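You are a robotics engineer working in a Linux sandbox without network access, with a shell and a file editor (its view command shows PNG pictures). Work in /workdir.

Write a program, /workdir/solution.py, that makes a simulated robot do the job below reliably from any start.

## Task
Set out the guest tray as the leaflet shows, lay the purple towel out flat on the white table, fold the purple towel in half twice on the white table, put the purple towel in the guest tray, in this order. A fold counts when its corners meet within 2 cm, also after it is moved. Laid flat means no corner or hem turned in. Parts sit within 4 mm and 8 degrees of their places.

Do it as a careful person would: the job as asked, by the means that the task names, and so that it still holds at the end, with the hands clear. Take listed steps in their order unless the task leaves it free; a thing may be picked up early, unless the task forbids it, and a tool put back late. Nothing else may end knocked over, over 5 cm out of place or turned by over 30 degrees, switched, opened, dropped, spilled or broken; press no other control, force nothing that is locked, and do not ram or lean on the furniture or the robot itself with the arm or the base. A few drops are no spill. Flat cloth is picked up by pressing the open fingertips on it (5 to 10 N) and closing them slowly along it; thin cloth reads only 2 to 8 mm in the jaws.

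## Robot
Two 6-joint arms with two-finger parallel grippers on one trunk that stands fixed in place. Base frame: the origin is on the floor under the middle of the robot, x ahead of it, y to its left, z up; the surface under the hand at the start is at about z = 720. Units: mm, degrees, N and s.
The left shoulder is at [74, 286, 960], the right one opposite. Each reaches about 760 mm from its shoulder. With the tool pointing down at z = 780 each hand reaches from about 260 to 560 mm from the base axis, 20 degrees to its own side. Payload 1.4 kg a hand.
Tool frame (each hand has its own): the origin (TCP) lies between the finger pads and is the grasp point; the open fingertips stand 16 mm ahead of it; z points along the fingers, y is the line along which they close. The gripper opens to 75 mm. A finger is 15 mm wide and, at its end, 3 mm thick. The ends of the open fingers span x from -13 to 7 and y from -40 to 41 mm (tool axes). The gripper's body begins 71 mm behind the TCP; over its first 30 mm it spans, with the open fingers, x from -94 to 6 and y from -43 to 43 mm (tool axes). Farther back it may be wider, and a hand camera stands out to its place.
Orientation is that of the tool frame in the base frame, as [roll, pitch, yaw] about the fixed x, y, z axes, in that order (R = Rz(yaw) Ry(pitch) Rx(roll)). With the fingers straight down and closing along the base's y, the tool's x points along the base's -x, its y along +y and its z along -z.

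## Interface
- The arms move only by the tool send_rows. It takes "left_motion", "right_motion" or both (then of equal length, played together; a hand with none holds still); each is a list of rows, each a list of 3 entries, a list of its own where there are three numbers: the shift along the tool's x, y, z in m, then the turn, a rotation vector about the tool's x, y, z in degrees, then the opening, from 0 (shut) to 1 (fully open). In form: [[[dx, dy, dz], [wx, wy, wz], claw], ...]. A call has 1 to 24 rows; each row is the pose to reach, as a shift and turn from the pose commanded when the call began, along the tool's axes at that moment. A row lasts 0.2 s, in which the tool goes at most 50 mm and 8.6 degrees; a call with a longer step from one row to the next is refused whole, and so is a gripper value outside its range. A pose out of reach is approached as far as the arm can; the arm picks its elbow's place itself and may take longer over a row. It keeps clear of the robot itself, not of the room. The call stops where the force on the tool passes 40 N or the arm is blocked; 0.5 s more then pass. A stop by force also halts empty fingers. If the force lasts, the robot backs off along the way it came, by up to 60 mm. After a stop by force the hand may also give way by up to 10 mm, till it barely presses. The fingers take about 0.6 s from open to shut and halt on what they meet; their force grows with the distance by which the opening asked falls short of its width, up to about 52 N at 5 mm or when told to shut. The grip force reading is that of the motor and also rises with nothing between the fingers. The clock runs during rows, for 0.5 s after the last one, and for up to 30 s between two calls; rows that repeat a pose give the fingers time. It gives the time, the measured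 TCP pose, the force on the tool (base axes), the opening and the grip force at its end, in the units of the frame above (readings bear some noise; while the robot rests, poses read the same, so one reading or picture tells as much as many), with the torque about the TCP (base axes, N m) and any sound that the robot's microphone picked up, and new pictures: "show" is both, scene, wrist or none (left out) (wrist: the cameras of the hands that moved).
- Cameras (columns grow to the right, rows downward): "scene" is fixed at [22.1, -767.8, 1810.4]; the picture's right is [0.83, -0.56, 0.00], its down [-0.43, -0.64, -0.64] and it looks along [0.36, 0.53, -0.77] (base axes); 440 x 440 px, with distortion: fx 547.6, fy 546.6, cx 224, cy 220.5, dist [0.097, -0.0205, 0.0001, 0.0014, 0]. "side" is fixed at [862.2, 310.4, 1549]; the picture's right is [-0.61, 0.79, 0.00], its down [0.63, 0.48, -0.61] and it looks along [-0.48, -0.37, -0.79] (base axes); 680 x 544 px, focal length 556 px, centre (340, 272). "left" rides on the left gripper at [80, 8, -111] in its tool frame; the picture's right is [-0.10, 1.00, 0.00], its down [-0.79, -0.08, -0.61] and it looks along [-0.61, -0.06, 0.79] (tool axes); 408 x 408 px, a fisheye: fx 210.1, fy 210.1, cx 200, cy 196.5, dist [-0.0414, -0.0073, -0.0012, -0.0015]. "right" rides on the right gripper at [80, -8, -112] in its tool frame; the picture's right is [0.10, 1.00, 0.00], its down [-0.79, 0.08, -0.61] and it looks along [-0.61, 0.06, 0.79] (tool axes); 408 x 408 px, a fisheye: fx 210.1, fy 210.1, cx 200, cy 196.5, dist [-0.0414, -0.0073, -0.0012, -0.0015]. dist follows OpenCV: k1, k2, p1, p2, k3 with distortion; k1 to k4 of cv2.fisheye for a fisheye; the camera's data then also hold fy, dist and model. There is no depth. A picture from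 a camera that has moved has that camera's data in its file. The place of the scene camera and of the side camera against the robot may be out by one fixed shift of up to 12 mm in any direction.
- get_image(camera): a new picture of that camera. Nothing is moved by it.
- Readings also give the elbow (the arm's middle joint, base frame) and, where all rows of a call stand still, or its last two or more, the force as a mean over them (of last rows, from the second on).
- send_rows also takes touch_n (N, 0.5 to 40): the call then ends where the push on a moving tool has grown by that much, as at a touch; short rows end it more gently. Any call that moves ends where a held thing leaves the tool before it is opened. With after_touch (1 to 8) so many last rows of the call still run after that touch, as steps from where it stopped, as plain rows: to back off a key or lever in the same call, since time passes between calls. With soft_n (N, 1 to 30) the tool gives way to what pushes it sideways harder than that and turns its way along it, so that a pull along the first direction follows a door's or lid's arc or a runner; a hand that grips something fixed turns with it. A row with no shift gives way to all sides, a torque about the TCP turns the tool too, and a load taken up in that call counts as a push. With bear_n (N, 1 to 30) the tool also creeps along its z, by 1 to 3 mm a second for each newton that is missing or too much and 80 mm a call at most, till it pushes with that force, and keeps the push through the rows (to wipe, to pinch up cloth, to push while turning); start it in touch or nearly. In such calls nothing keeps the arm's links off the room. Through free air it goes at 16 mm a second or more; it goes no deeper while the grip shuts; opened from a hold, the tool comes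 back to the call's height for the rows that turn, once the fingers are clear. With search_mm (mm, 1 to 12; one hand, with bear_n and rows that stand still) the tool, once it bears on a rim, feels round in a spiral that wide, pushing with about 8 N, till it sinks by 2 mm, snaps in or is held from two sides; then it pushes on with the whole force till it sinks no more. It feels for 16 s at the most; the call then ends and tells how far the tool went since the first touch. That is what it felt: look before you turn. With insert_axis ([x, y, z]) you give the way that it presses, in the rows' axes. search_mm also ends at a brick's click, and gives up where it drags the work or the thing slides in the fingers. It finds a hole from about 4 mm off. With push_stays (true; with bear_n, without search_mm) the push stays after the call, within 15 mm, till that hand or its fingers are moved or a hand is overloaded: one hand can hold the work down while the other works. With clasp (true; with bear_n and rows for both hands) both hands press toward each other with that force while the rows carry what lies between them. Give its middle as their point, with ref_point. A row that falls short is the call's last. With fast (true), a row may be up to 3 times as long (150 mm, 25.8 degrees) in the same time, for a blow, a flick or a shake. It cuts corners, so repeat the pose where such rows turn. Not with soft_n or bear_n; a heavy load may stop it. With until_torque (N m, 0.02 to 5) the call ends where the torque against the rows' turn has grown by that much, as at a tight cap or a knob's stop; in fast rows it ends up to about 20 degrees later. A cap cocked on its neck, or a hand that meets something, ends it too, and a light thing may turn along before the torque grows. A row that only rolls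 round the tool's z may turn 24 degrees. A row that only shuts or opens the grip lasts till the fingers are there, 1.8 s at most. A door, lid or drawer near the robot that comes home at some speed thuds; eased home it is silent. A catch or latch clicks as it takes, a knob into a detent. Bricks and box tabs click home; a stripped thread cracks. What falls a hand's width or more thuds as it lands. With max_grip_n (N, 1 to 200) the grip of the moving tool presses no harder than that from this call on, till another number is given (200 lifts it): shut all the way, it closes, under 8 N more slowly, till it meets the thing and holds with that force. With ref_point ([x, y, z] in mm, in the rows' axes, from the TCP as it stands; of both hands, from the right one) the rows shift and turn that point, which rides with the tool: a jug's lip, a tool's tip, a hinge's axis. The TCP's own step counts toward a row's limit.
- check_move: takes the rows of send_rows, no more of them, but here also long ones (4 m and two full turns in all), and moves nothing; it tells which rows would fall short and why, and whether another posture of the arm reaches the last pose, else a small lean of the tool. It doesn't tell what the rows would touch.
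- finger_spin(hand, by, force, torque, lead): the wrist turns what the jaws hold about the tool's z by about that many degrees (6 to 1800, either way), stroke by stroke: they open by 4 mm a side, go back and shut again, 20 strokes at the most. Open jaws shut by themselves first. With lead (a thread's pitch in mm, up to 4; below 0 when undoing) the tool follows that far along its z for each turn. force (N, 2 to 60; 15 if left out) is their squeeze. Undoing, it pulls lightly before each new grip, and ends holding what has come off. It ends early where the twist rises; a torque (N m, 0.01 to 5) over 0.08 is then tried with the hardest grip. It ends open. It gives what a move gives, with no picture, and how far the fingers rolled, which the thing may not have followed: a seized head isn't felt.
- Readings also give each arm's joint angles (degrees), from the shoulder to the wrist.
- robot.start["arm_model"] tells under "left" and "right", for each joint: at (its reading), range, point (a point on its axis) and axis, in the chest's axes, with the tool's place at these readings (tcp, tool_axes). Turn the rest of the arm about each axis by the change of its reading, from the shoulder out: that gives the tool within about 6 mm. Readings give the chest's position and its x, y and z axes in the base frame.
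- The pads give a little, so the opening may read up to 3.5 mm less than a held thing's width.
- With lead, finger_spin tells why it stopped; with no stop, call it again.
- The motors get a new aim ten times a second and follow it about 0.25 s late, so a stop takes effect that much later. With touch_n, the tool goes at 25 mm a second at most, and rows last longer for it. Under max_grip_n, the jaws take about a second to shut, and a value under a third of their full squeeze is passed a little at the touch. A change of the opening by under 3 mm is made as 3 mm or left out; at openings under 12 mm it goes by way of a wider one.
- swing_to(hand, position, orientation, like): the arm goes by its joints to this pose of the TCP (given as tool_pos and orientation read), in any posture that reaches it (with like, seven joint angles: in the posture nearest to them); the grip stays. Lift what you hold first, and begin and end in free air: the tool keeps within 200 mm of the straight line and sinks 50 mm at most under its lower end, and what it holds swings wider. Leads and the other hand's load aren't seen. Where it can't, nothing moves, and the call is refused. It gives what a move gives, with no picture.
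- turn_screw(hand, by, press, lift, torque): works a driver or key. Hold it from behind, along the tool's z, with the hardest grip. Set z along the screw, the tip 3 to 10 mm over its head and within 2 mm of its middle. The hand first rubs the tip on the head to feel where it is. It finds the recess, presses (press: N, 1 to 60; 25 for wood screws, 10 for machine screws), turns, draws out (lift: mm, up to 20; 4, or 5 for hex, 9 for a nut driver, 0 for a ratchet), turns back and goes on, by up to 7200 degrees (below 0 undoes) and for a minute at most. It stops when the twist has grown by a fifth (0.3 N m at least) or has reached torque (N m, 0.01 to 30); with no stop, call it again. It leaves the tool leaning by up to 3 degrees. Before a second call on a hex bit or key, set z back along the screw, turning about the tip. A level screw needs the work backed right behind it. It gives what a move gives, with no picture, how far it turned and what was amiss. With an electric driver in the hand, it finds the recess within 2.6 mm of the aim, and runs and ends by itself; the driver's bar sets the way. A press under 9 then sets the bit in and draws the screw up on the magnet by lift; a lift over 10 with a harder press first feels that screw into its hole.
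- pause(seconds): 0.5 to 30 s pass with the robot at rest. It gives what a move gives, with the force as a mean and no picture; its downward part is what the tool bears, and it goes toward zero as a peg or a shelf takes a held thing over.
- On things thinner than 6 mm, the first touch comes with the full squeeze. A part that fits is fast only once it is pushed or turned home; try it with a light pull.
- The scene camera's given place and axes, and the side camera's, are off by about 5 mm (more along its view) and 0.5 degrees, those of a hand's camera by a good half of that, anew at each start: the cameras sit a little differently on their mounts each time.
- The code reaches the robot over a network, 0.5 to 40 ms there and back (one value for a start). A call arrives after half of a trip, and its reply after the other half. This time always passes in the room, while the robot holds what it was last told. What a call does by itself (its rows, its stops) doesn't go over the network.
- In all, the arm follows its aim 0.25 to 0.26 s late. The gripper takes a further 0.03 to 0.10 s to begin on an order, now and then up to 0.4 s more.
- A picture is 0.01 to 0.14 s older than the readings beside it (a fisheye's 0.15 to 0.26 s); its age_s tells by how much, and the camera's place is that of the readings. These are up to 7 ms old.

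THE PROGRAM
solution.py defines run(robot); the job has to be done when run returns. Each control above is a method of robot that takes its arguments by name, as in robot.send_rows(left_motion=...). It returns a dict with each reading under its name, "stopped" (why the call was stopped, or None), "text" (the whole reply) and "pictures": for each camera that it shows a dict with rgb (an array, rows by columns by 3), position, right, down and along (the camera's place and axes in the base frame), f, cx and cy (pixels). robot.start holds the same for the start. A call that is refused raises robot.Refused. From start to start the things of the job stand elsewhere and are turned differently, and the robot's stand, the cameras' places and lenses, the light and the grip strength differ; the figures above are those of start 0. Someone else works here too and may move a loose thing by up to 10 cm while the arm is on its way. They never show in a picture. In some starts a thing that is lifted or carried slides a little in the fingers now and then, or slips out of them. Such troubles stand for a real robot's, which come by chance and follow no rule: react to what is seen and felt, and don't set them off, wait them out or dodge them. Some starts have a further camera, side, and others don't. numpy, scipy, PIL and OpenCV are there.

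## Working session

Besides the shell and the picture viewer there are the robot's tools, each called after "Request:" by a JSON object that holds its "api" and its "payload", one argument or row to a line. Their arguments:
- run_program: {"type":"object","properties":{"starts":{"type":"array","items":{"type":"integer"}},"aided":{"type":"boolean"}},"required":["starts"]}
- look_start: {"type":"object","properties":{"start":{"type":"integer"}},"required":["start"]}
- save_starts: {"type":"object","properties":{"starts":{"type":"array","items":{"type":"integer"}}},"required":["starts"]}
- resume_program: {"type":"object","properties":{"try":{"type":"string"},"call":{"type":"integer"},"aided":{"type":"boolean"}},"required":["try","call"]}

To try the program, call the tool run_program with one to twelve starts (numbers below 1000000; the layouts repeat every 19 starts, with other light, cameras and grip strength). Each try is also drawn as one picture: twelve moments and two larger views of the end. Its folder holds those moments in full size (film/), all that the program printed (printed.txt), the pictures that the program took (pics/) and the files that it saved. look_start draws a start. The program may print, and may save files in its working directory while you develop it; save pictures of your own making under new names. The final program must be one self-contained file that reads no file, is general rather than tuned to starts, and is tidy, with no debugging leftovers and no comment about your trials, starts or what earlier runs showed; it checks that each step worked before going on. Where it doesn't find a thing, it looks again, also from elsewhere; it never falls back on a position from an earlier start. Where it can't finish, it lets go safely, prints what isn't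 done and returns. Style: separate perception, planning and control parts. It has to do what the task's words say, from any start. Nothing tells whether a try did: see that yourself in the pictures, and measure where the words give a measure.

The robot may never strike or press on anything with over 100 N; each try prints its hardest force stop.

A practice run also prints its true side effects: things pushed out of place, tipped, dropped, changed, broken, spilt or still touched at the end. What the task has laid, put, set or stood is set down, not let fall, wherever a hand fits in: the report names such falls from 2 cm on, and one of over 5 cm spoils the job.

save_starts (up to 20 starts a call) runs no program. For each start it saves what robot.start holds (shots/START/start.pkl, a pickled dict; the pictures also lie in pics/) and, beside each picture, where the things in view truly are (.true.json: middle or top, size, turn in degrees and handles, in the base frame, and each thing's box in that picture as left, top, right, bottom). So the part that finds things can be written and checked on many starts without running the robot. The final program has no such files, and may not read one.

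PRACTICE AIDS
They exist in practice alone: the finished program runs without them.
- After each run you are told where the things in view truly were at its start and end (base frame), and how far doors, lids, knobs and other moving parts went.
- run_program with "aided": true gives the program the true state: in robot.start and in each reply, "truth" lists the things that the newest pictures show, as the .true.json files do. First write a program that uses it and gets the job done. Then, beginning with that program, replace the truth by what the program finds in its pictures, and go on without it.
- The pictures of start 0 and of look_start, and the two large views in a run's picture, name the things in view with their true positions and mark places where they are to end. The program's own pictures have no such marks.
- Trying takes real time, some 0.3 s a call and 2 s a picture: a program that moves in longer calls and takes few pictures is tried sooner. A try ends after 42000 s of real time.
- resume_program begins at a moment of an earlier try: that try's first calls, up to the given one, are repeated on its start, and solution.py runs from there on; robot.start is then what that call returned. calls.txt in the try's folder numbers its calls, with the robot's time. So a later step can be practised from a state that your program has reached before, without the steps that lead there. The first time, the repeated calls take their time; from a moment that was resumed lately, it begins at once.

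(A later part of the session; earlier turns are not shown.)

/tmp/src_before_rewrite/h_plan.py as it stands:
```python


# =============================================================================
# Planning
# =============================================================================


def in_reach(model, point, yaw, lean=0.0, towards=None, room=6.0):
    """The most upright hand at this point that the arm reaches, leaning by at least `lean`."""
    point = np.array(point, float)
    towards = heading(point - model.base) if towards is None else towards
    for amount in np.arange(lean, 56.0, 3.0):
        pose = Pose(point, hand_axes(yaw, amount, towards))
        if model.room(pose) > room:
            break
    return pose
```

```bash
cd /workdir; cat src/a_geometry.py src/b_shapes.py src/c_camera.py
```

```text
import math

import cv2
import numpy as np
from scipy import ndimage, optimize
from scipy.spatial.transform import Rotation

# =============================================================================
# Geometry
# =============================================================================

UP = np.array([0.0, 0.0, 1.0])
FINGERS_DOWN = np.diag([-1.0, 1.0, -1.0])


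def vec(*values):
    return np.array(values, float)


def norm(v):
    return float(np.linalg.norm(v))


def unit(v):
    return np.asarray(v, float) / max(norm(v), 1e-9)


def at_height(xy, z):
    return vec(xy[0], xy[1], z)


def heading(v):
    return math.degrees(math.atan2(v[1], v[0]))


def direction(degrees):
    return vec(math.cos(math.radians(degrees)), math.sin(math.radians(degrees)))


def wrap(degrees, period=360.0):
    return (degrees + period / 2) % period - period / 2


def turn(rotation_vector):
    """Rotation matrix of a rotation vector in degrees."""
    return cv2.Rodrigues(np.radians(np.asarray(rotation_vector, float)))[0]


def turn_vector(matrix):
    return Rotation.from_matrix(matrix).as_rotvec(degrees=True)


def hand_axes(yaw=0.0, lean=0.0, towards=None):
    """Fingers down, turned by yaw, their tips then swung by lean to the heading `towards`."""
    way = direction(yaw if towards is None else towards)
    return turn(vec(way[1], -way[0], 0.0) * lean) @ turn([0, 0, yaw]) @ FINGERS_DOWN


class Pose:
    """A rigid frame: place p in mm and axes R as columns."""

    def __init__(self, p=(0.0, 0.0, 0.0), R=None):
        self.p = np.array(p, float)
        self.R = np.eye(3) if R is None else np.array(R, float)

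    def __matmul__(self, other):
        return Pose(self.p + self.R @ other.p, self.R @ other.R)

    def inverse(self):
        return Pose(-self.R.T @ self.p, self.R.T)

    def outward(self, points):
        return np.asarray(points, float) @ self.R.T + self.p

    def inward(self, points):
        return (np.asarray(points, float) - self.p) @ self.R

    def shifted(self, shift):
        return Pose(self.p + shift, self.R)

    def nudged(self, step):
        """Shifted by step[:3] and turned about its own origin by step[3:], in outer axes."""
        return Pose(self.p + step[:3], turn(step[3:]) @ self.R)

    def step_to(self, other):
        return np.r_[other.p - self.p, turn_vector(other.R @ self.R.T)]

    def blend(self, other, share):
        return self.nudged(self.step_to(other) * share)

    @property
    def yaw(self):
        return heading(self.R[:, 0])


# =============================================================================
# Known shapes (mm). The world frame is the base frame, levelled on the tray.
# =============================================================================

TABLE = 720.0
BOARD = 728.0
TRAY_FLOOR = 734.0
TRAY_TOP = 754.0

# In the tray's frame: its middle is the origin, and the towel bay is on the +y side.
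TRAY_HALF = vec(134.0, 153.0)
TRAY_WALL = 6.0
DIVIDER_Y = -36.1
BOTTLE_RINGS = [vec(x, -61.5) for x in (96.0, 32.0, -32.0, -96.0)]
JAR_RING = vec(63.8, -114.1)
DISH_FRAME = vec(-64.5, -113.0)
BAY = vec(0.0, 57.0)
BOARD_MIDDLE = vec(-10.3, -77.3)
BOARD_HALF = vec(165.0, 240.0)

# In the tool frame, with y counted from a finger's pad.
FULL_OPENING = 75.0
FINGERTIP = 16.0
FINGER_Z = vec(14.0, 6.0, -4.0, -16.0, -28.0, -40.0, -60.0)
FINGER_BACK_X = vec(-7.1, -14.5, -21.6, -29.1, -36.2, -45.0, -80.0)
FINGER_OUTER_Y = vec(-0.3, 2.3, 4.0, 6.1, 11.1, 16.1, 24.5)
FINGER_FRONT_X = 9.5
FINGER_END = vec(5.85, 1.5, FINGERTIP)

TOWEL_LENGTH = 410.0
TOWEL_WIDTH = 270.0
STRIPE_PITCH = TOWEL_LENGTH / 6
STRIPE_WIDTH = 8.0
LAYER = 4.5


# =============================================================================
# Perception: pictures and edges
# =============================================================================

WHITE = 170.0


def sample(image, pixels):
    """Bilinear values of an image at an array of (column, row) pairs."""
    flat = pixels.reshape(-1, 2).astype(np.float32)
    padded = np.zeros((-(-len(flat) // 512) * 512 or 512, 2), np.float32)
    padded[:len(flat)] = flat
    values = cv2.remap(image, padded.reshape(-1, 512, 2), None, cv2.INTER_LINEAR, borderMode=cv2.BORDER_REPLICATE)
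    return values.reshape((-1,) + image.shape[2:])[:len(flat)].reshape(pixels.shape[:-1] + image.shape[2:])


def camera_pose(picture):
    left, _, right = np.linalg.svd(np.array([picture["right"], picture["down"], picture["along"]], float).T)
    return Pose(picture["position"], left @ right)


class View:
    """A picture of a hand's fisheye camera, white-balanced on the table, with where it was taken from."""

    def __init__(self, picture, camera, mount, opening):
        self.focal = vec(picture["f"], picture.get("fy", picture["f"]))
        self.centre = vec(picture["cx"], picture["cy"])
        self.bend = np.array(picture["dist"], float)
        self.camera, self.mount, self.opening = camera, mount, opening
        raw = np.asarray(picture["rgb"], np.float32)
        self.hidden = self._behind_gripper(raw.shape[:2])
        self.rgb = raw * (WHITE / self._table_colour(raw))
        self.grey = self.rgb.mean(axis=2)
        hsv = cv2.cvtColor(cv2.GaussianBlur(self.rgb, (0, 0), 0.8), cv2.COLOR_RGB2HSV)
        self.hue, self.saturation, self.value = cv2.split(hsv)

    @property
    def hand(self):
        return self.camera @ self.mount.inverse()

    def _distorted(self, angle):
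        square = np.minimum(angle * angle, 2.0)
        return 1 + square * np.polyval(self.bend[::-1], square)

    def project(self, points, camera=None):
        local = (camera or self.camera).inward(points)
        off_axis = np.hypot(local[..., 0], local[..., 1]) + 1e-9
        angle = np.arctan2(off_axis, local[..., 2])
        return local[..., :2] * (angle * self._distorted(angle) / off_axis)[..., None] * self.focal + self.centre

    def sight(self, pixels):
        """World directions in which these pixels look."""
        flat = (np.asarray(pixels, float) - self.centre) / self.focal
        radius = np.linalg.norm(flat, axis=-1) + 1e-9
        angle = radius
        for _ in range(8):
            angle = radius / self._distorted(angle)
        local = np.concatenate([flat * (np.sin(angle) / radius)[..., None], np.cos(angle)[..., None]], axis=-1)
        return local @ self.camera.R.T

    def on_plane(self, pixels, z):
        way = self.sight(pixels)
        return self.camera.p + way * ((z - self.camera.p[2]) / np.minimum(way[..., 2], -1e-3))[..., None]

    def shows(self, pixels):
        return sample(self.hidden, pixels) < 0.1

    def coloured(self, hue, width, saturation, value=30.0):
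        near = np.abs(wrap(self.hue - hue)) < width
        return (near & (self.saturation > saturation) & (self.value > value)).astype(np.float32)

    def pale(self, value=95.0):
        return ((self.saturation < 0.2) & (self.value > value)).astype(np.float32)

    def unknown(self):
        """Pixels that show the robot itself, or nothing."""
        dark = ((self.value < 70) & (self.saturation < 0.22)).astype(np.uint8)
        return np.maximum(self.hidden, cv2.morphologyEx(dark, cv2.MORPH_OPEN, np.ones((5, 5))))

    def _behind_gripper(self, shape):
        rows, columns = np.indices(shape)
        mask = (np.hypot(columns - self.centre[0], rows - self.centre[1]) > 0.99 * self.focal[0]).astype(np.uint8)
        mask[int(self.project(vec(5.0, 0.0, -52.0), self.mount)[1]):] = 1
        for side in (1, -1):
            inner, outer, end = finger_outline(self.opening, side, FINGER_Z)
            corners = self.project(np.vstack([end, outer, inner[::-1]]), self.mount)
            cv2.fillPoly(mask, [np.round(corners).astype(np.int32)], 1)
        return cv2.dilate(mask, np.ones((5, 5)), borderValue=1).astype(np.float32)

    def _table_colour(self, raw):
        rows, columns = np.indices(raw.shape[:2])[:, ::4, ::4]
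        colours = raw[::4, ::4]
        top, low = colours.max(axis=2), colours.min(axis=2)
        downward = self.sight(np.stack([columns, rows], axis=-1))[..., 2] < -0.5
        table = downward & (self.hidden[::4, ::4] == 0) & (top > 95) & (top - low < 0.25 * top)
        return np.median(colours[table], axis=0) if table.sum() > 50 else np.full(3, WHITE, np.float32)


class Fit:
    """Fitted parameters, their information matrix, and how many of the edge points in sight agree."""

    def __init__(self, values, information, agreeing, in_sight):
        self.values, self.information = values, information
        self.agreeing = int(agreeing)
        self.share = agreeing / max(in_sight, 1)


def outward_normals(pixels, ahead):
    along = ahead - pixels
    along /= np.linalg.norm(along, axis=1)[:, None] + 1e-9
    return np.c_[along[:, 1], -along[:, 0]]


def fit_edges(edges_at, spread, reaches, start=None):
    """Moves a model till its outline lies on edges in the picture.

    edges_at(values) gives (trace, normals, in_sight, rate): trace(values) are the outline's pixels, and
    rate(spots) tells how much each spot along each normal looks like that edge. The values are expected
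    within `spread` of zero; `reaches` are the search lengths in pixels, round by round.
    """
    values = np.zeros(len(spread)) if start is None else np.array(start, float)
    prior = np.diag(1.0 / np.asarray(spread, float) ** 2)
    for reach in reaches:
        trace, normals, in_sight, rate = edges_at(values)
        pixels = trace(values)
        offsets = np.linspace(-reach, reach, 2 * min(int(4 * reach), 20) + 1)
        rating = rate(pixels[:, None] + normals[:, None] * offsets[None, :, None])
        if reach > 3:
            rating = rating * np.exp(-0.35 * (offsets / reach) ** 2)
        best = rating.argmax(axis=1)
        found = in_sight & (rating.max(axis=1) > 0) & (best > 0) & (best < len(offsets) - 1)
        slopes = np.stack([np.sum((trace(values + 0.1 * axis) - pixels) * normals, axis=1) / 0.1
                           for axis in np.eye(len(values))], axis=1)[found]
        misses = offsets[best][found]
        step = np.zeros(len(values))
        for scale in (reach, reach / 2, reach / 4, reach / 4):
            weights = 1 / (1 + ((misses - slopes @ step) / scale) ** 2) ** 2
            information = slopes.T @ (slopes * weights[:, None])
            step = np.linalg.solve(information + prior, slopes.T @ (weights * misses) - prior @ values)
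        values = values + step
    return Fit(values, information, np.sum(np.abs(misses - slopes @ step) < 0.8), in_sight.sum())


def finger_outline(opening, side, heights):
    """Inner edge, outer edge and end of one finger as its own camera sees it, in the tool frame."""
    pad, same = opening / 2, np.ones(len(heights))
    inner = np.c_[np.interp(-heights, -FINGER_Z, FINGER_BACK_X), same * side * (pad + 0.6), heights]
    outer = np.c_[same * FINGER_FRONT_X, side * (pad + np.interp(-heights, -FINGER_Z, FINGER_OUTER_Y)), heights]
    return inner, outer, (FINGER_END + vec(0, pad, 0)) * vec(1, side, 1)


def measure_mount(view, given):
    """Where the camera sits on its hand, from the outline of the open fingers; None if that isn't clear."""
    heights = np.arange(11.0, -40.0, -2.0)
    points, ahead = [], []
    for side in (1, -1):
        inner, outer, end = finger_outline(view.opening, side, heights)
        inner_ahead = finger_outline(view.opening, side, heights + 0.5 * side)[0]
        outer_ahead = finger_outline(view.opening, side, heights - 0.5 * side)[1]
        points += [inner, outer, [end] * 4]
        ahead += [inner_ahead, outer_ahead, [end + vec(0, 0.5, 0)] * 4]
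    points, ahead = np.vstack(points), np.vstack(ahead)

    def edges_at(values):
        normals = outward_normals(view.project(points, given.nudged(values)), view.project(ahead, given.nudged(values)))

        def rate(spots):
            step = sample(view.grey, spots + normals[:, None]) - sample(view.grey, spots - normals[:, None])
            finger = sample(view.value, spots - 2.5 * normals[:, None]) < 85
            return (step - 8) * finger

        return lambda v: view.project(points, given.nudged(v)), normals, np.ones(len(points), bool), rate

    fit = fit_edges(edges_at, vec(4, 4, 4, 0.3, 0.3, 0.3), (12, 8, 5, 3, 2, 2))
    return fit.values if fit.share > 0.6 else None
```

```bash
cd /workdir; cat src/d_tray.py src/f_towel.py
```

```text
# =============================================================================
# Perception: the tray
# =============================================================================


def on_floor(xy, yaw=0.0, z=0.0):
    return Pose(at_height(xy, z), turn([0, 0, yaw]))


def bamboo(view):
    return view.coloured(33, 15, 0.36, 45)


def tray_ridges():
    """Points on the tops of the tray's walls and rings, with the way across and the half width there."""
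    ridges = []
    x, y = TRAY_HALF - TRAY_WALL / 2
    for first, last in (((-x, -y), (-x, y)), ((x, -y), (x, y)), ((-x, -y), (x, -y)), ((-x, y), (x, y)),
                        ((-x, DIVIDER_Y), (x, DIVIDER_Y))):
        along = unit(np.subtract(last, first))
        for length in np.arange(8.0, norm(np.subtract(last, first)) - 6, 6.0):
            ridges.append([*(first + along * length), TRAY_TOP, along[1], -along[0], 0, TRAY_WALL / 2])
    for middle, radius, top in [(ring, 17.9, 748.0) for ring in BOTTLE_RINGS] + [(JAR_RING, 26.7, 746.2)]:
        for angle in range(0, 360, 12):
            ridges.append([*(middle + direction(angle) * radius), top, *direction(angle), 0, 1.5])
    ridges = np.array(ridges)
    return ridges[:, :3], ridges[:, 3:6], ridges[:, 6]


RIDGES = tray_ridges()


def fit_tray(view, tray, spread, reaches):
    """The shift and turn of the camera that lays the tray's ridges on those in the picture."""
    points, across, half_widths = tray.outward(RIDGES[0]), RIDGES[1] @ tray.R.T, RIDGES[2]
    warmth = view.rgb[..., 0] - 0.7 * view.rgb[..., 2]
    wood = bamboo(view)

    def edges_at(values):
        camera = view.camera.nudged(values)
        pixels = view.project(points, camera)
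        normals = outward_normals(pixels, view.project(points + np.cross(across, UP), camera))
        along = np.c_[-normals[:, 1], normals[:, 0]]
        scale = np.abs(np.sum((view.project(points + across, camera) - pixels) * normals, axis=1))
        half = np.maximum(half_widths * scale, 0.9)

        def rate(spots):
            def level(offset):
                return sum(sample(warmth, spots + (normals * offset[:, None] + along * k)[:, None]) for k in (-1, 0, 1)) / 3

            flanks = [np.maximum(level(side * (half - 0.8)) - level(side * (half + 0.9)) + 3, 0) for side in (1, -1)]
            ridge = 2 * np.sqrt(flanks[0] * flanks[1]) - 11
            return np.minimum(ridge, 55) * (sample(wood, spots) > 0.3) * view.shows(spots)

        return lambda v: view.project(points, view.camera.nudged(v)), normals, view.shows(pixels), rate

    return fit_edges(edges_at, spread, reaches)


def search_tray(view, yaws=(0.0,)):
    """Rough pose of the tray: the best match of its shape in a map of what is bamboo; None if there is none."""
    cell = 6.0
    xs, ys = np.arange(0.0, 900.0, cell), np.arange(-750.0, 450.0, cell)
    grid = np.stack(np.meshgrid(xs, ys, [TRAY_TOP - 8], indexing="ij"), axis=-1)[:, :, 0]
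    pixels = view.project(grid)
    evidence = (2 * sample(bamboo(view), pixels) - 1) * (1 - sample(view.unknown(), pixels))
    around = np.stack(np.meshgrid(*[np.arange(-40, 41) * cell] * 2, [0.0], indexing="ij"), axis=-1)[:, :, 0]
    best, pose = 0.3, None
    for yaw in yaws:
        outside = (np.abs(on_floor((0, 0), yaw).inward(around)[..., :2]) - TRAY_HALF).max(axis=-1)
        shape = np.where(outside < 0, 1.0, np.where(outside < 30, -1.0, 0.0)).astype(np.float32)
        match = cv2.filter2D(evidence, -1, shape / np.abs(shape).sum(), borderType=cv2.BORDER_CONSTANT)
        i, j = np.unravel_index(match.argmax(), match.shape)
        if match[i, j] > best:
            best, pose = match[i, j], on_floor((xs[i], ys[j]), yaw)
    return pose


def match_tray_area(view, tray):
    """The camera's pose that lays the tray's area on the bamboo in the picture, good to a few pixels."""
    flat = np.stack(np.meshgrid(np.arange(-175.0, 180, 10), np.arange(-195.0, 200, 10)), axis=-1).reshape(-1, 2)
    inside = np.all(np.abs(flat) < TRAY_HALF + 2, axis=1)
    points = tray.outward(np.c_[flat, np.full(len(flat), TRAY_TOP - 4)])
    known = 1 - view.unknown()
    values = np.zeros(6)
    for blur in (8.0, 4.0, 2.0):
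        wood = cv2.GaussianBlur(bamboo(view) * known, (0, 0), blur) / (cv2.GaussianBlur(known, (0, 0), blur) + 1e-3)
        seen = sample(known, view.project(points, view.camera.nudged(values))) > 0.9

        def misses(v):
            return np.r_[sample(wood, view.project(points[seen], view.camera.nudged(v))) - inside[seen],
                         v / vec(25, 25, 10, 5, 5, 5)]

        for _ in range(5):
            slopes = np.stack([(misses(values + e) - misses(values - e)) / (2 * e.sum())
                               for e in np.diag([2, 2, 2, 0.5, 0.5, 0.5])], axis=1)
            values = values - np.linalg.solve(slopes.T @ slopes, slopes.T @ misses(values))
    return view.camera.nudged(values)


# =============================================================================
# Perception: the towel
# =============================================================================

CLOTH_RIM = 2.5
HEM_BAND = 7.5


def left_of(way):
    return vec(-way[1], way[0])


class Line:
    """A line on the table through `point`; `normal` points off the cloth."""

    def __init__(self, point, normal):
        self.point, self.normal = np.array(point[:2], float), unit(normal)

    def beyond(self, point):
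        return float((point[:2] - self.point) @ self.normal)

    def moved(self, distance):
        return Line(self.point + self.normal * distance, self.normal)

    def foot(self, point):
        return point[:2] - self.normal * self.beyond(point)

    def meet(self, other):
        return np.linalg.solve([self.normal, other.normal], [self.normal @ self.point, other.normal @ other.point])


class ClothSight:
    """What a few pictures show of the purple cloth, asked for by places in the world."""

    def __init__(self, *views):
        self.views = views
        self.layers = []
        for view in views:
            purple = np.clip(view.saturation / 0.3 - 0.5, 0, 1) * view.coloured(268, 27, 0.0, 25)
            self.layers.append(np.dstack([purple, view.unknown()]).astype(np.float32))

    def purple(self, places, z):
        """From 0 to 1 at each place, as the nearest camera that sees it has it; nan where none does."""
        points = np.concatenate([places, np.full(places.shape[:-1] + (1,), z)], axis=-1)
        result, nearest = np.full(places.shape[:-1], np.nan), np.full(places.shape[:-1], np.inf)
        for view, layers in zip(self.views, self.layers):
            values = sample(layers, view.project(points))
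            distance = np.linalg.norm(points - view.camera.p, axis=-1)
            better = (values[..., 1] < 0.1) & (distance < nearest)
            result[better], nearest[better] = values[..., 0][better], distance[better]
        return result

    def border(self, middle, normal, length, z, reach=20.0, outermost=False):
        """The line near `middle` where the purple ends toward `normal`; None if it isn't seen."""
        along, offsets = np.arange(-length / 2, length / 2 + 1, 3.0), np.arange(-reach - 10, reach + 4, 0.5)
        side = left_of(normal)
        profiles = self.purple(middle + along[:, None, None] * side + offsets[None, :, None] * normal, z)
        found = []
        for place, profile in zip(along, profiles):
            ends = [k for k in np.flatnonzero((profile[:-1] > 0.5) & (profile[1:] <= 0.5))
                    if 20 <= k < len(offsets) - 6 and (profile[k - 20:k] > 0.5).all() and (profile[k + 1:k + 6] <= 0.5).all()]
            if ends:
                found.append((place, offsets[ends].max() if outermost else min(offsets[ends], key=abs)))
        if len(found) < 5:
            return None
        places, shifts = np.array(found).T
        weights = (np.abs(shifts - np.median(shifts)) < 4 + 0.1 * length) * 1.0
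        design = np.c_[np.ones(len(places)), places]
        for scale in (6.0, 3.0, 2.0, 2.0):
            shift, slope = np.linalg.solve(design.T @ (design * weights[:, None]) + np.diag([1e-6, 150.0]),
                                           design.T @ (weights * shifts))
            weights = 1 / (1 + ((shifts - shift - slope * places) / scale) ** 2) ** 2
        if weights.sum() < 3.5:
            return None
        return Line(middle + normal * (shift + 0.25), normal - slope * side)

    def edge(self, middle, normal, length, z, reach=20.0, hem=False):
        """An outer edge of the cloth. At a hem a white band lies beyond the purple."""
        line = self.border(middle, normal, length, z, reach, outermost=not hem)
        return line and line.moved(HEM_BAND if hem else -CLOTH_RIM)

    def stripe(self, middle, normal, length, z, reach=28.0):
        near = self.border(middle - normal * STRIPE_WIDTH / 2, normal, length, z, reach)
        far = near and self.border(near.point + near.normal * STRIPE_WIDTH, -near.normal, length, z, 7.0)
        return far and Line((near.point + far.point) / 2, near.normal - far.normal)

    def corner(self, guess, way, side, z, reach, hems):
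        """The edges that face `way` and `side` and meet near the guess; None unless both are seen."""
        lines = [Line(guess, way), Line(guess, side)]
        for search in (reach, 8.0):
            for k in (1, 0):
                own, other = lines[k], lines[1 - k]
                middle = own.foot(own.meet(other) - other.normal * 45)
                lines[k] = self.edge(middle, own.normal, 66.0, z, search, hems[k])
                if lines[k] is None:
                    return None
        return lines


class Outline:
    """The towel as it lies: its corners far right, far left, near left and near right, and the area it covers.

    `hems` tells whether the stripes run along its far edge, and whether along its right one.
    """

    def __init__(self, corners, area, hems):
        self.corners, self.area, self.hems = np.array(corners), area, hems
        self.far_right, self.far_left, self.near_left, self.near_right = self.corners
        self.middle = self.corners.mean(axis=0)
        self.ahead = unit(self.far_right + self.far_left - self.near_left - self.near_right)
        self.left = left_of(self.ahead)
        self.half = vec(self.ahead @ (self.far_right + self.far_left - 2 * self.middle),
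                        self.left @ (self.far_left + self.near_left - 2 * self.middle)) / 2
        self.lengths = vec(norm(self.far_right - self.near_right), norm(self.far_left - self.near_left))
        self.widths = vec(norm(self.near_left - self.near_right), norm(self.far_left - self.far_right))


def find_towel(sight, z, near_corner, far_corner):
    """The outline of the largest piece of purple cloth between these bounds; None unless it is seen well."""
    cell = 2.0
    places = np.stack(np.meshgrid(*[np.arange(low, high, cell) for low, high in zip(near_corner, far_corner)],
                                  indexing="ij"), axis=-1)
    purple = sight.purple(places, z)
    cloth = cv2.morphologyEx((purple > 0.5).astype(np.uint8), cv2.MORPH_OPEN, np.ones((3, 3)))
    cloth = ndimage.binary_fill_holes(cv2.morphologyEx(cloth, cv2.MORPH_CLOSE, np.ones((11, 11)), borderValue=0))
    labels, count = ndimage.label(cloth)
    if count == 0:
        return None
    cloth = labels == 1 + np.argmax(np.bincount(labels.ravel())[1:])
    around = ndimage.binary_dilation(cloth, iterations=3) & ~cloth
    if cloth.sum() * cell ** 2 < 12000 or np.isnan(purple[around]).mean() > 0.25:
        return None
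    slopes = np.array(np.gradient(cv2.GaussianBlur(np.nan_to_num(purple, nan=1.0), (0, 0), 1.5)))
    across_stripes = np.sum((slopes[0] + 1j * slopes[1])[ndimage.binary_erosion(cloth, iterations=6)] ** 2)
    grain = np.angle(across_stripes, deg=True) / 2
    ahead, hems = direction(wrap(grain, 90.0)), (abs(grain) < 45, abs(grain) >= 45)
    points, corners = places[cloth], []
    for end, flank in ((1, -1), (1, 1), (-1, 1), (-1, -1)):
        way, side = ahead * end, left_of(ahead) * flank
        rough = points[np.argmax(points @ (way + side))]
        lines = sight.corner(rough, way, side, z, 14.0, hems)
        fine = rough if lines is None else lines[0].meet(lines[1])
        corners.append(fine if norm(fine - rough) < 14 else rough)
    return Outline(corners, cloth.sum() * cell ** 2, hems)
```

```bash
cd /workdir; cat src/g_kinematics.py src/h_plan.py src/i_towel_plan.py
```

```text
# =============================================================================
# The arm's model: kinematics, and how far the true hand is from the read one
# =============================================================================


def read_pose(readings, side):
    axes = Rotation.from_euler("xyz", readings[side + "_orientation"], degrees=True).as_matrix()
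    return Pose(readings[side + "_tool_pos"], axes)


class ArmModel:
    """An arm's chain with its errors: joint offsets, sag under its weight, and shifts at the base and the hand."""

    SPREAD = np.r_[[5.0], [3.0] * 5, [0.7] * 3, [15.0] * 3, [4.0] * 3, [1.0] * 3]
    USUAL = np.r_[np.zeros(6), 1.0, -1.3, 1.3, np.zeros(9)]
    UNEXPLAINED = np.diag(vec(0.6, 0.6, 0.6, 0.12, 0.12, 0.12) ** 2)
    FRICTION_LAG = vec(0.16, 0.43, 0.33, 0.16, 0.2, 0.27)
    # The readings are unreliable near a straight elbow and near the stop of the wrist's pitch.
    KEEP_OFF = np.array([[0, 0], [0, 0], [39, 0], [0, -6], [0, 0], [0, 0]])
    STIFFNESS = vec(80.0, 70.0, 80.0, 22.0, 16.0, 16.0)

    def __init__(self, start, side):
        model = start["arm_model"][side]
        self.moving = [i for i, axis in enumerate(model["axis"]) if norm(axis) > 0.5]
        self.zero = np.array(model["at"])[self.moving]
        self.limits = np.array(model["range"])[self.moving] + self.KEEP_OFF
        self.points = np.array(model["point"])[self.moving]
        self.axes = np.array([unit(model["axis"][i]) for i in self.moving])
        self.chest = Pose(start["chest position"], np.array(start["chest axes"]).T)
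        self.tool = Pose(model["tcp"], Rotation.from_matrix(np.array(model["tool_axes"]).T).as_matrix())
        self.errors = self.USUAL.copy()
        self.sightings = []

    @property
    def base(self):
        return self.chest.outward(self.points[0])

    def chain(self, joints):
        """The read pose of the hand, and a point on each joint's axis with that axis."""
        frame, points, axes = self.chest, [], []
        for point, axis, angle in zip(self.points, self.axes, joints - self.zero):
            points.append(frame.outward(point))
            axes.append(frame.R @ axis)
            rotation = turn(axis * angle)
            frame = frame @ Pose(point - rotation @ point, rotation)
        return frame @ self.tool, np.array(points), np.array(axes)

    def true_chain(self, joints, errors=None):
        errors = self.errors if errors is None else errors
        hand, points, axes = self.chain(joints)
        levers = np.array([points[4], points[4], hand.p]) - points[1:4]
        weight = (axes[1:4, 1] * levers[:, 0] - axes[1:4, 0] * levers[:, 1]) / 300.0
        hand, points, axes = self.chain(joints + errors[:6] + np.r_[0, weight * errors[6:9], 0, 0])
        return hand.shifted(errors[9:12]) @ Pose(errors[12:15], turn(errors[15:])), points + errors[9:12], axes

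    def lead(self, joints, slack, press):
        """Degrees by which the aim must be ahead of each joint, against its friction and to press down."""
        hand, points, axes = self.chain(joints)
        torques = -press * np.cross(axes, hand.outward(UP * FINGERTIP) - points)[:, 2] / 1000
        return self.FRICTION_LAG * slack + np.degrees(torques / self.STIFFNESS)

    def solve(self, target, joints, chain=None):
        """Joint angles near the given ones that put the hand at the target; None if there are none."""
        for _ in range(25):
            hand, points, axes = (chain or self.true_chain)(joints)
            miss = hand.step_to(target)
            if norm(miss) < 0.03:
                return joints
            slopes = np.vstack([np.radians(np.cross(axes, hand.p - points)).T, axes.T])
            step = np.linalg.solve(slopes.T @ slopes + 1e-3 * np.eye(6), slopes.T @ miss)
            joints = joints + step * min(1.0, 25.0 / np.abs(step).max())
        return None

    def room(self, target):
        """Degrees that the tightest joint has left with the hand at the target; negative if out of reach."""
        outward = heading(target.p - self.base)
        sense = self.axes[0, 2]
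        rest = self.zero[0] + sense * wrap(outward - heading(self.tool.p - self.points[0]))
        roll = self.zero[5] + np.sign(self.axes[5, 2]) * wrap(
            heading(target.R[:, 1]) - heading(self.tool.R[:, 1]) - sense * (rest - self.zero[0]))
        joints = self.solve(target, vec(rest, 35.0, 90.0, 45.0, 90.0, roll))
        if joints is None:
            return -1.0
        return self.to_stops(joints).min()

    def to_stops(self, joints):
        """Degrees that each joint has left, whether it is where it reads or where it seems to be."""
        both = np.array([joints, joints + self.errors[:6]])
        return np.minimum(both - self.limits[:, 0], self.limits[:, 1] - both).min(axis=0)

    def joints_of(self, readings, side):
        """Joint angles that agree with the finer reading of the tool's pose."""
        rough = np.array(readings[side + "_joint angles"], float)[self.moving]
        fine = self.solve(read_pose(readings, side), rough, self.chain)
        return rough if fine is None else fine

    def learn(self, joints, mount, camera, information):
        """Takes in one measured camera pose and fits the errors to all that were measured."""
        covariance = 0.5 * np.linalg.inv(information + 1e-5 * np.eye(6)) + self.UNEXPLAINED
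        weight = np.linalg.cholesky(np.linalg.inv(covariance)).T

        def miss(errors):
            return (self.true_chain(joints, errors)[0] @ mount).step_to(camera)

        steps = 0.05 * np.eye(len(self.errors))
        for _ in range(3):
            here = miss(self.errors)
            slopes = np.stack([(here - miss(self.errors + step)) / 0.05 for step in steps], axis=1)
            newest = (weight @ slopes, weight @ (here + slopes @ self.errors))
            rows = np.vstack([s[0] for s in self.sightings + [newest]] + [np.diag(1 / self.SPREAD)])
            sides = np.concatenate([s[1] for s in self.sightings + [newest]] + [self.USUAL / self.SPREAD])
            self.errors = np.linalg.lstsq(rows, sides, rcond=None)[0]
        self.sightings.append(newest)


# =============================================================================
# Planning: hand poses
# =============================================================================


def least_lean(model, pose_at, most=50.0):
    """The pose_at(lean) with the least lean that the arm reaches with room to spare, or else the roomiest."""
    rooms = []
    for lean in np.arange(0.0, most + 1, 5.0):
        rooms.append(model.room(pose_at(lean)))
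        if rooms[-1] > 5:
            low, high = max(lean - 5, 0), lean
            while high - low > 1:
                middle = (low + high) / 2
                low, high = (low, middle) if model.room(pose_at(middle)) > 5 else (middle, high)
            return pose_at(high)
    return pose_at(5.0 * np.argmax(rooms))


def leaning_out(model, point, axes, lean):
    """These axes with the fingers swung away from the arm's shoulder."""
    outward = direction(heading(point - model.base))
    return turn(vec(outward[1], -outward[0], 0) * lean) @ axes


def in_reach(model, point, yaw, lean=0.0):
    """The hand at this point, leaning outward as far as the arm needs."""
    point = np.array(point, float)
    return least_lean(model, lambda more: Pose(point, leaning_out(model, point, hand_axes(yaw, lean), more)))


def on_tips(point, axes):
    return Pose(point - axes[:, 2] * FINGERTIP + UP * 6 * abs(axes[2, 0]), axes)


def tips_at(model, point, yaw, lean=0.0):
    """The hand with its fingertips at this point, leaning outward as far as the arm needs."""
    return least_lean(model, lambda more: on_tips(point, leaning_out(model, point, hand_axes(yaw, lean), more)))


def tips_level_at(model, point, yaw, lean=0.0):
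    """The hand with both fingertips at this point's height: it leans only about the line of closing."""
    sense = 1 if abs(wrap(heading(point - model.base) - yaw)) < 90 else -1
    return least_lean(model, lambda more: on_tips(point, hand_axes(yaw, lean + sense * more)), 40.0)


# =============================================================================
# Planning: the towel
# =============================================================================

AHEAD, LEFT = vec(1.0, 0.0), vec(0.0, 1.0)


def turned(way, degrees):
    return turn([0, 0, degrees])[:2, :2] @ way


class Workplace:
    """Where the towel is worked on: left of the board, clear of the robot, in reach of both hands."""

    def __init__(self, board):
        self.board_side = board.p[1] + BOARD_HALF[1]
        self.right = float(np.clip(20.0, self.board_side + 45, self.board_side + 100))
        self.middle = self.right + TOWEL_WIDTH / 2
        self.near = max(240.0, board.p[0] - BOARD_HALF[0] - 10)
        self.far = 682.0
        self.fold_lines = {1: 292.0, 2: 312.0}
        self.turned = vec(428.0, self.middle - 20)
        self.bounds = vec(130.0, self.board_side - 120), vec(800.0, self.board_side + 520)


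class Pull:
    """Fingertips pressed on the cloth draw it along. They begin at `start`, and each leg adds stations."""

    def __init__(self, start, yaw):
        self.stations = [(start, yaw)]

    def by(self, shift, swing=0.0):
        start, yaw = self.stations[-1]
        count = math.ceil(max(norm(shift) / 45, abs(swing) / 12))
        self.stations += [(start + shift * k / count, yaw + swing * k / count) for k in range(1, count + 1)]
        return self

    def around(self, lever, swing):
        """Swings about the point that lies `lever` from the fingers."""
        start, yaw = self.stations[-1]
        for angle in np.linspace(0, swing, math.ceil(abs(swing) / 12) + 1)[1:]:
            self.stations.append((start + lever - turned(lever, angle), yaw + angle))
        return self

    def poses(self, model, z):
        poses = []
        for place, yaw in self.stations:
            clear_of_body = min(0.0, (place[0] - 295) * 0.3) * max(0.0, math.cos(math.radians(yaw)))
            poses.append(tips_level_at(model, at_height(place, z), yaw, clear_of_body))
        return poses

    def room(self, model):
        return min(model.room(pose) for pose in self.poses(model, TABLE))


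def flattening_pulls(towel, place):
    """Pulls that take the towel further toward lying flat in its place, the best first; none once it does."""
    far, near = (towel.far_right + towel.far_left) / 2, (towel.near_right + towel.near_left) / 2
    far_way = -left_of(unit(towel.far_left - towel.far_right))
    near_way = -left_of(unit(towel.near_left - towel.near_right))
    slack = TOWEL_LENGTH - towel.lengths
    misplaced = (min(towel.near_right[0], towel.near_left[0]) < 218 or towel.near_right[0] > place.near + 75
                 or abs(heading(near_way)) > 14 or not -30 < near[1] - place.middle < 45)
    if slack.max() < 14 and not misplaced:
        return []
    room_ahead = place.far - far[0]
    if slack.min() > 40 or misplaced:
        ends = [(far - far_way * 22, far_way, vec(place.far - 22, place.middle + 10)),
                (near + near_way * 22, near_way, vec(place.near + 10, place.middle))]
        return [Pull(start, heading(way)).by(end - start, -heading(way)) for start, way, end in ends[0 if room_ahead > 30 else 1:]]
    ends = [(near + near_way * 22, -towel.ahead), (far - far_way * 22, towel.ahead)]
    side = towel.left * (1 if slack[1] > slack[0] else -1)
    return [Pull(start + side * aside, heading(towel.ahead)).by(way * (slack.max() + 25))
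            for aside in (80, 40) for start, way in (ends if near[0] - place.near > room_ahead else ends[::-1])]


def tow(towel, swing, target):
    """The pull that turns the towel by `swing` and takes its middle nearest to the target.

    Drawn by one edge, the cloth follows like a trailer: it stays flat, and turns about a point beyond its middle.
    """
    choices = []
    for way, half in zip((towel.ahead, towel.left, -towel.ahead, -towel.left), np.tile(towel.half, 2)):
        hitch = half - 30
        pivot = 0.32 * norm(towel.half) ** 2 / hitch
        rest = target - towel.middle - pivot * (turned(way, swing) - way)
        drawn = way * np.clip(rest @ way, 0, 140)
        yaw = wrap(heading(way) + swing / 2 + 20, 180) - 20 - swing / 2
        choices.append((norm(rest - drawn), Pull(towel.middle + way * hitch, yaw).by(drawn).around(-way * (hitch + pivot), swing)))
    return min(choices, key=lambda choice: choice[0])[1]


def next_turn(towel, place):
    """The pull that takes the doubled towel further toward lying with its hems on the right; None once it does."""
    across_stripes = towel.ahead if towel.hems[0] else towel.left
    swing = 45 * TUNE["sense"] - wrap(heading(across_stripes) - 45 * TUNE["sense"], 180)
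    if abs(swing) > 65:
        return tow(towel, swing / 2, towel.middle + vec(38 if swing < 0 else -5, 90))
    off = towel.middle - place.turned
    if abs(swing) < 14 and min(towel.near_left[0], towel.near_right[0]) > 262 and off[0] < (50 if TUNE["sense"] < 0 else 70) and abs(off[1]) < 38:
        return None
    return tow(towel, swing, place.turned)


def tilted(pose, way, degrees):
    """Turned about its fingertips so that the finger toward `way` stands higher."""
    tips, rotation = pose.outward(UP * FINGERTIP), turn(vec(way[1], -way[0], 0) * degrees)
    return Pose(tips + rotation @ (pose.p - tips), rotation @ pose.R)


class End:
    """One end of the edge that a fold takes over, with the corner that it has to meet."""

    def __init__(self, arm, corner, flank, lean, inset, drift):
        self.arm, self.corner, self.flank, self.lean, self.inset, self.drift = arm, corner, flank, lean, inset, drift
        self.goal = None


class Fold:
    """The near edge is pinched near both its ends, lifted, and laid over onto the far edge.

    One finger stands on the table and one on the cloth, `bite` from the edge. The tuck between them
    unrolls the way the edge is carried.
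    """

    def __init__(self, towel, layers, place, left, right):
        self.layers, self.hems, self.way = layers, towel.hems, towel.ahead
        self.length = TOWEL_LENGTH if layers == 1 else TOWEL_WIDTH
        self.bite = TUNE["bite", layers]
        self.opening = self.bite + TUNE["outside", layers]
        self.top = TABLE + layers * LAYER
        self.free = self.length / 2 - self.bite
        self.ends = [End(right, towel.near_right, -1, *TUNE["right", layers]), End(left, towel.near_left, 1, *TUNE["left", layers])]
        self.middle = towel.middle + self.way * (place.fold_lines[layers] - towel.middle[0]) / self.way[0]

    def side(self, end):
        return left_of(self.way) * end.flank

    @property
    def yaw(self):
        return heading(self.way) + 90

    def pinch_pose(self, end):
        middle = end.corner + self.way * (self.bite - self.opening / 2) - self.side(end) * end.inset
        level = tips_level_at(end.arm.model, at_height(middle, TABLE + self.layers), self.yaw, end.lean)
        return tilted(level, self.way, TUNE["tilt", self.layers])

    def raised(self):
        """Poses that lift the edge and draw the rest of the cloth till its middle is near the fold's line."""
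        span = norm(self.ends[0].arm.tip[:2] - self.ends[-1].arm.tip[:2]) + sum(end.inset for end in self.ends)
        poses = {}
        for end in self.ends:
            place = self.middle - self.way * 38 + self.side(end) * (span / 2 - end.inset)
            end.goal = place + self.way * (self.length / 2 + 38) + self.side(end) * end.inset
            high = tips_at(end.arm.model, at_height(place, TABLE + 1.42 * self.free - 19), self.yaw, end.lean)
            poses[end.arm] = [end.arm.pose.shifted(UP * 30), high]
        return poses

    def square_to_goals(self):
        self.way = left_of(unit(self.ends[0].goal - self.ends[1].goal))

    def pose(self, end, short, height):
        place = end.goal - self.way * short - self.side(end) * end.inset + left_of(self.way) * end.drift
        return tips_at(end.arm.model, at_height(place, self.top + height), self.yaw, end.lean)

    def arc(self, end, lowest):
        """Keeps the lifted cloth just slack enough that the fold doesn't roll beyond the middle."""
        heights = np.linspace(self.free, lowest, 4)
        return [self.pose(end, height + self.bite + spare + TUNE['back', self.layers, end.flank], height) for height, spare in zip(heights, (22, 4, -8, -17))]


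class Carry:
    """The folded towel is pinched from above near its closed end, hung from there, and laid into the bay hems first."""

    def __init__(self, towel, tray, model):
        self.model = model
        self.opening, length = FULL_OPENING, TOWEL_LENGTH / 2
        self.hanging = length - self.opening - TUNE["tail"]
        self.pick_way, self.pick_yaw = towel.left, heading(towel.ahead)
        self.grip = (towel.far_left + towel.near_left) / 2 - towel.left * (TUNE["tail"] + self.opening / 2) + towel.ahead * TUNE["across"]
        self.way, self.yaw = tray.R[:2, 0], tray.yaw - 90
        self.foot = tray.outward(at_height(BAY + vec(-length / 2 - 6, 4 - TUNE["across"]), 0))[:2]
        farthest = tips_at(model, at_height(self.foot + self.way * (self.hanging + self.opening / 2), TRAY_FLOOR), self.yaw)
        self.lean = 0.8 * math.degrees(math.acos(-farthest.R[2, 2]))

    def pinch_pose(self):
        return tips_level_at(self.model, at_height(self.grip, TABLE + 8), self.pick_yaw, self.lean)

    def pose(self, along, z):
        return tips_at(self.model, at_height(self.foot + self.way * along, z), self.yaw, self.lean)

    def way_over(self, start):
        height = TRAY_TOP + self.hanging + 64
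        lifted = start.shifted(at_height(-self.pick_way * 0.6 * self.hanging, 0.7 * self.hanging))
        return [start.shifted(UP * 25), lifted, at_level(lifted, height + FINGERTIP), self.pose(0, height)]

    def way_down(self):
        """The hems touch the floor first and are drawn on a little, so that all layers lie straight."""
        shares = ((0.03, 1.0), (0.35, 0.86), (0.7, 0.58), (0.95, 0.3))
        return [self.pose(along * self.hanging, TRAY_FLOOR + up * (self.hanging + 36)) for along, up in shares] + [
            self.pose(self.hanging + TUNE["drag"], TRAY_FLOOR + 16)]


def at_level(pose, z):
    return Pose(at_height(pose.p, z), pose.R)
```

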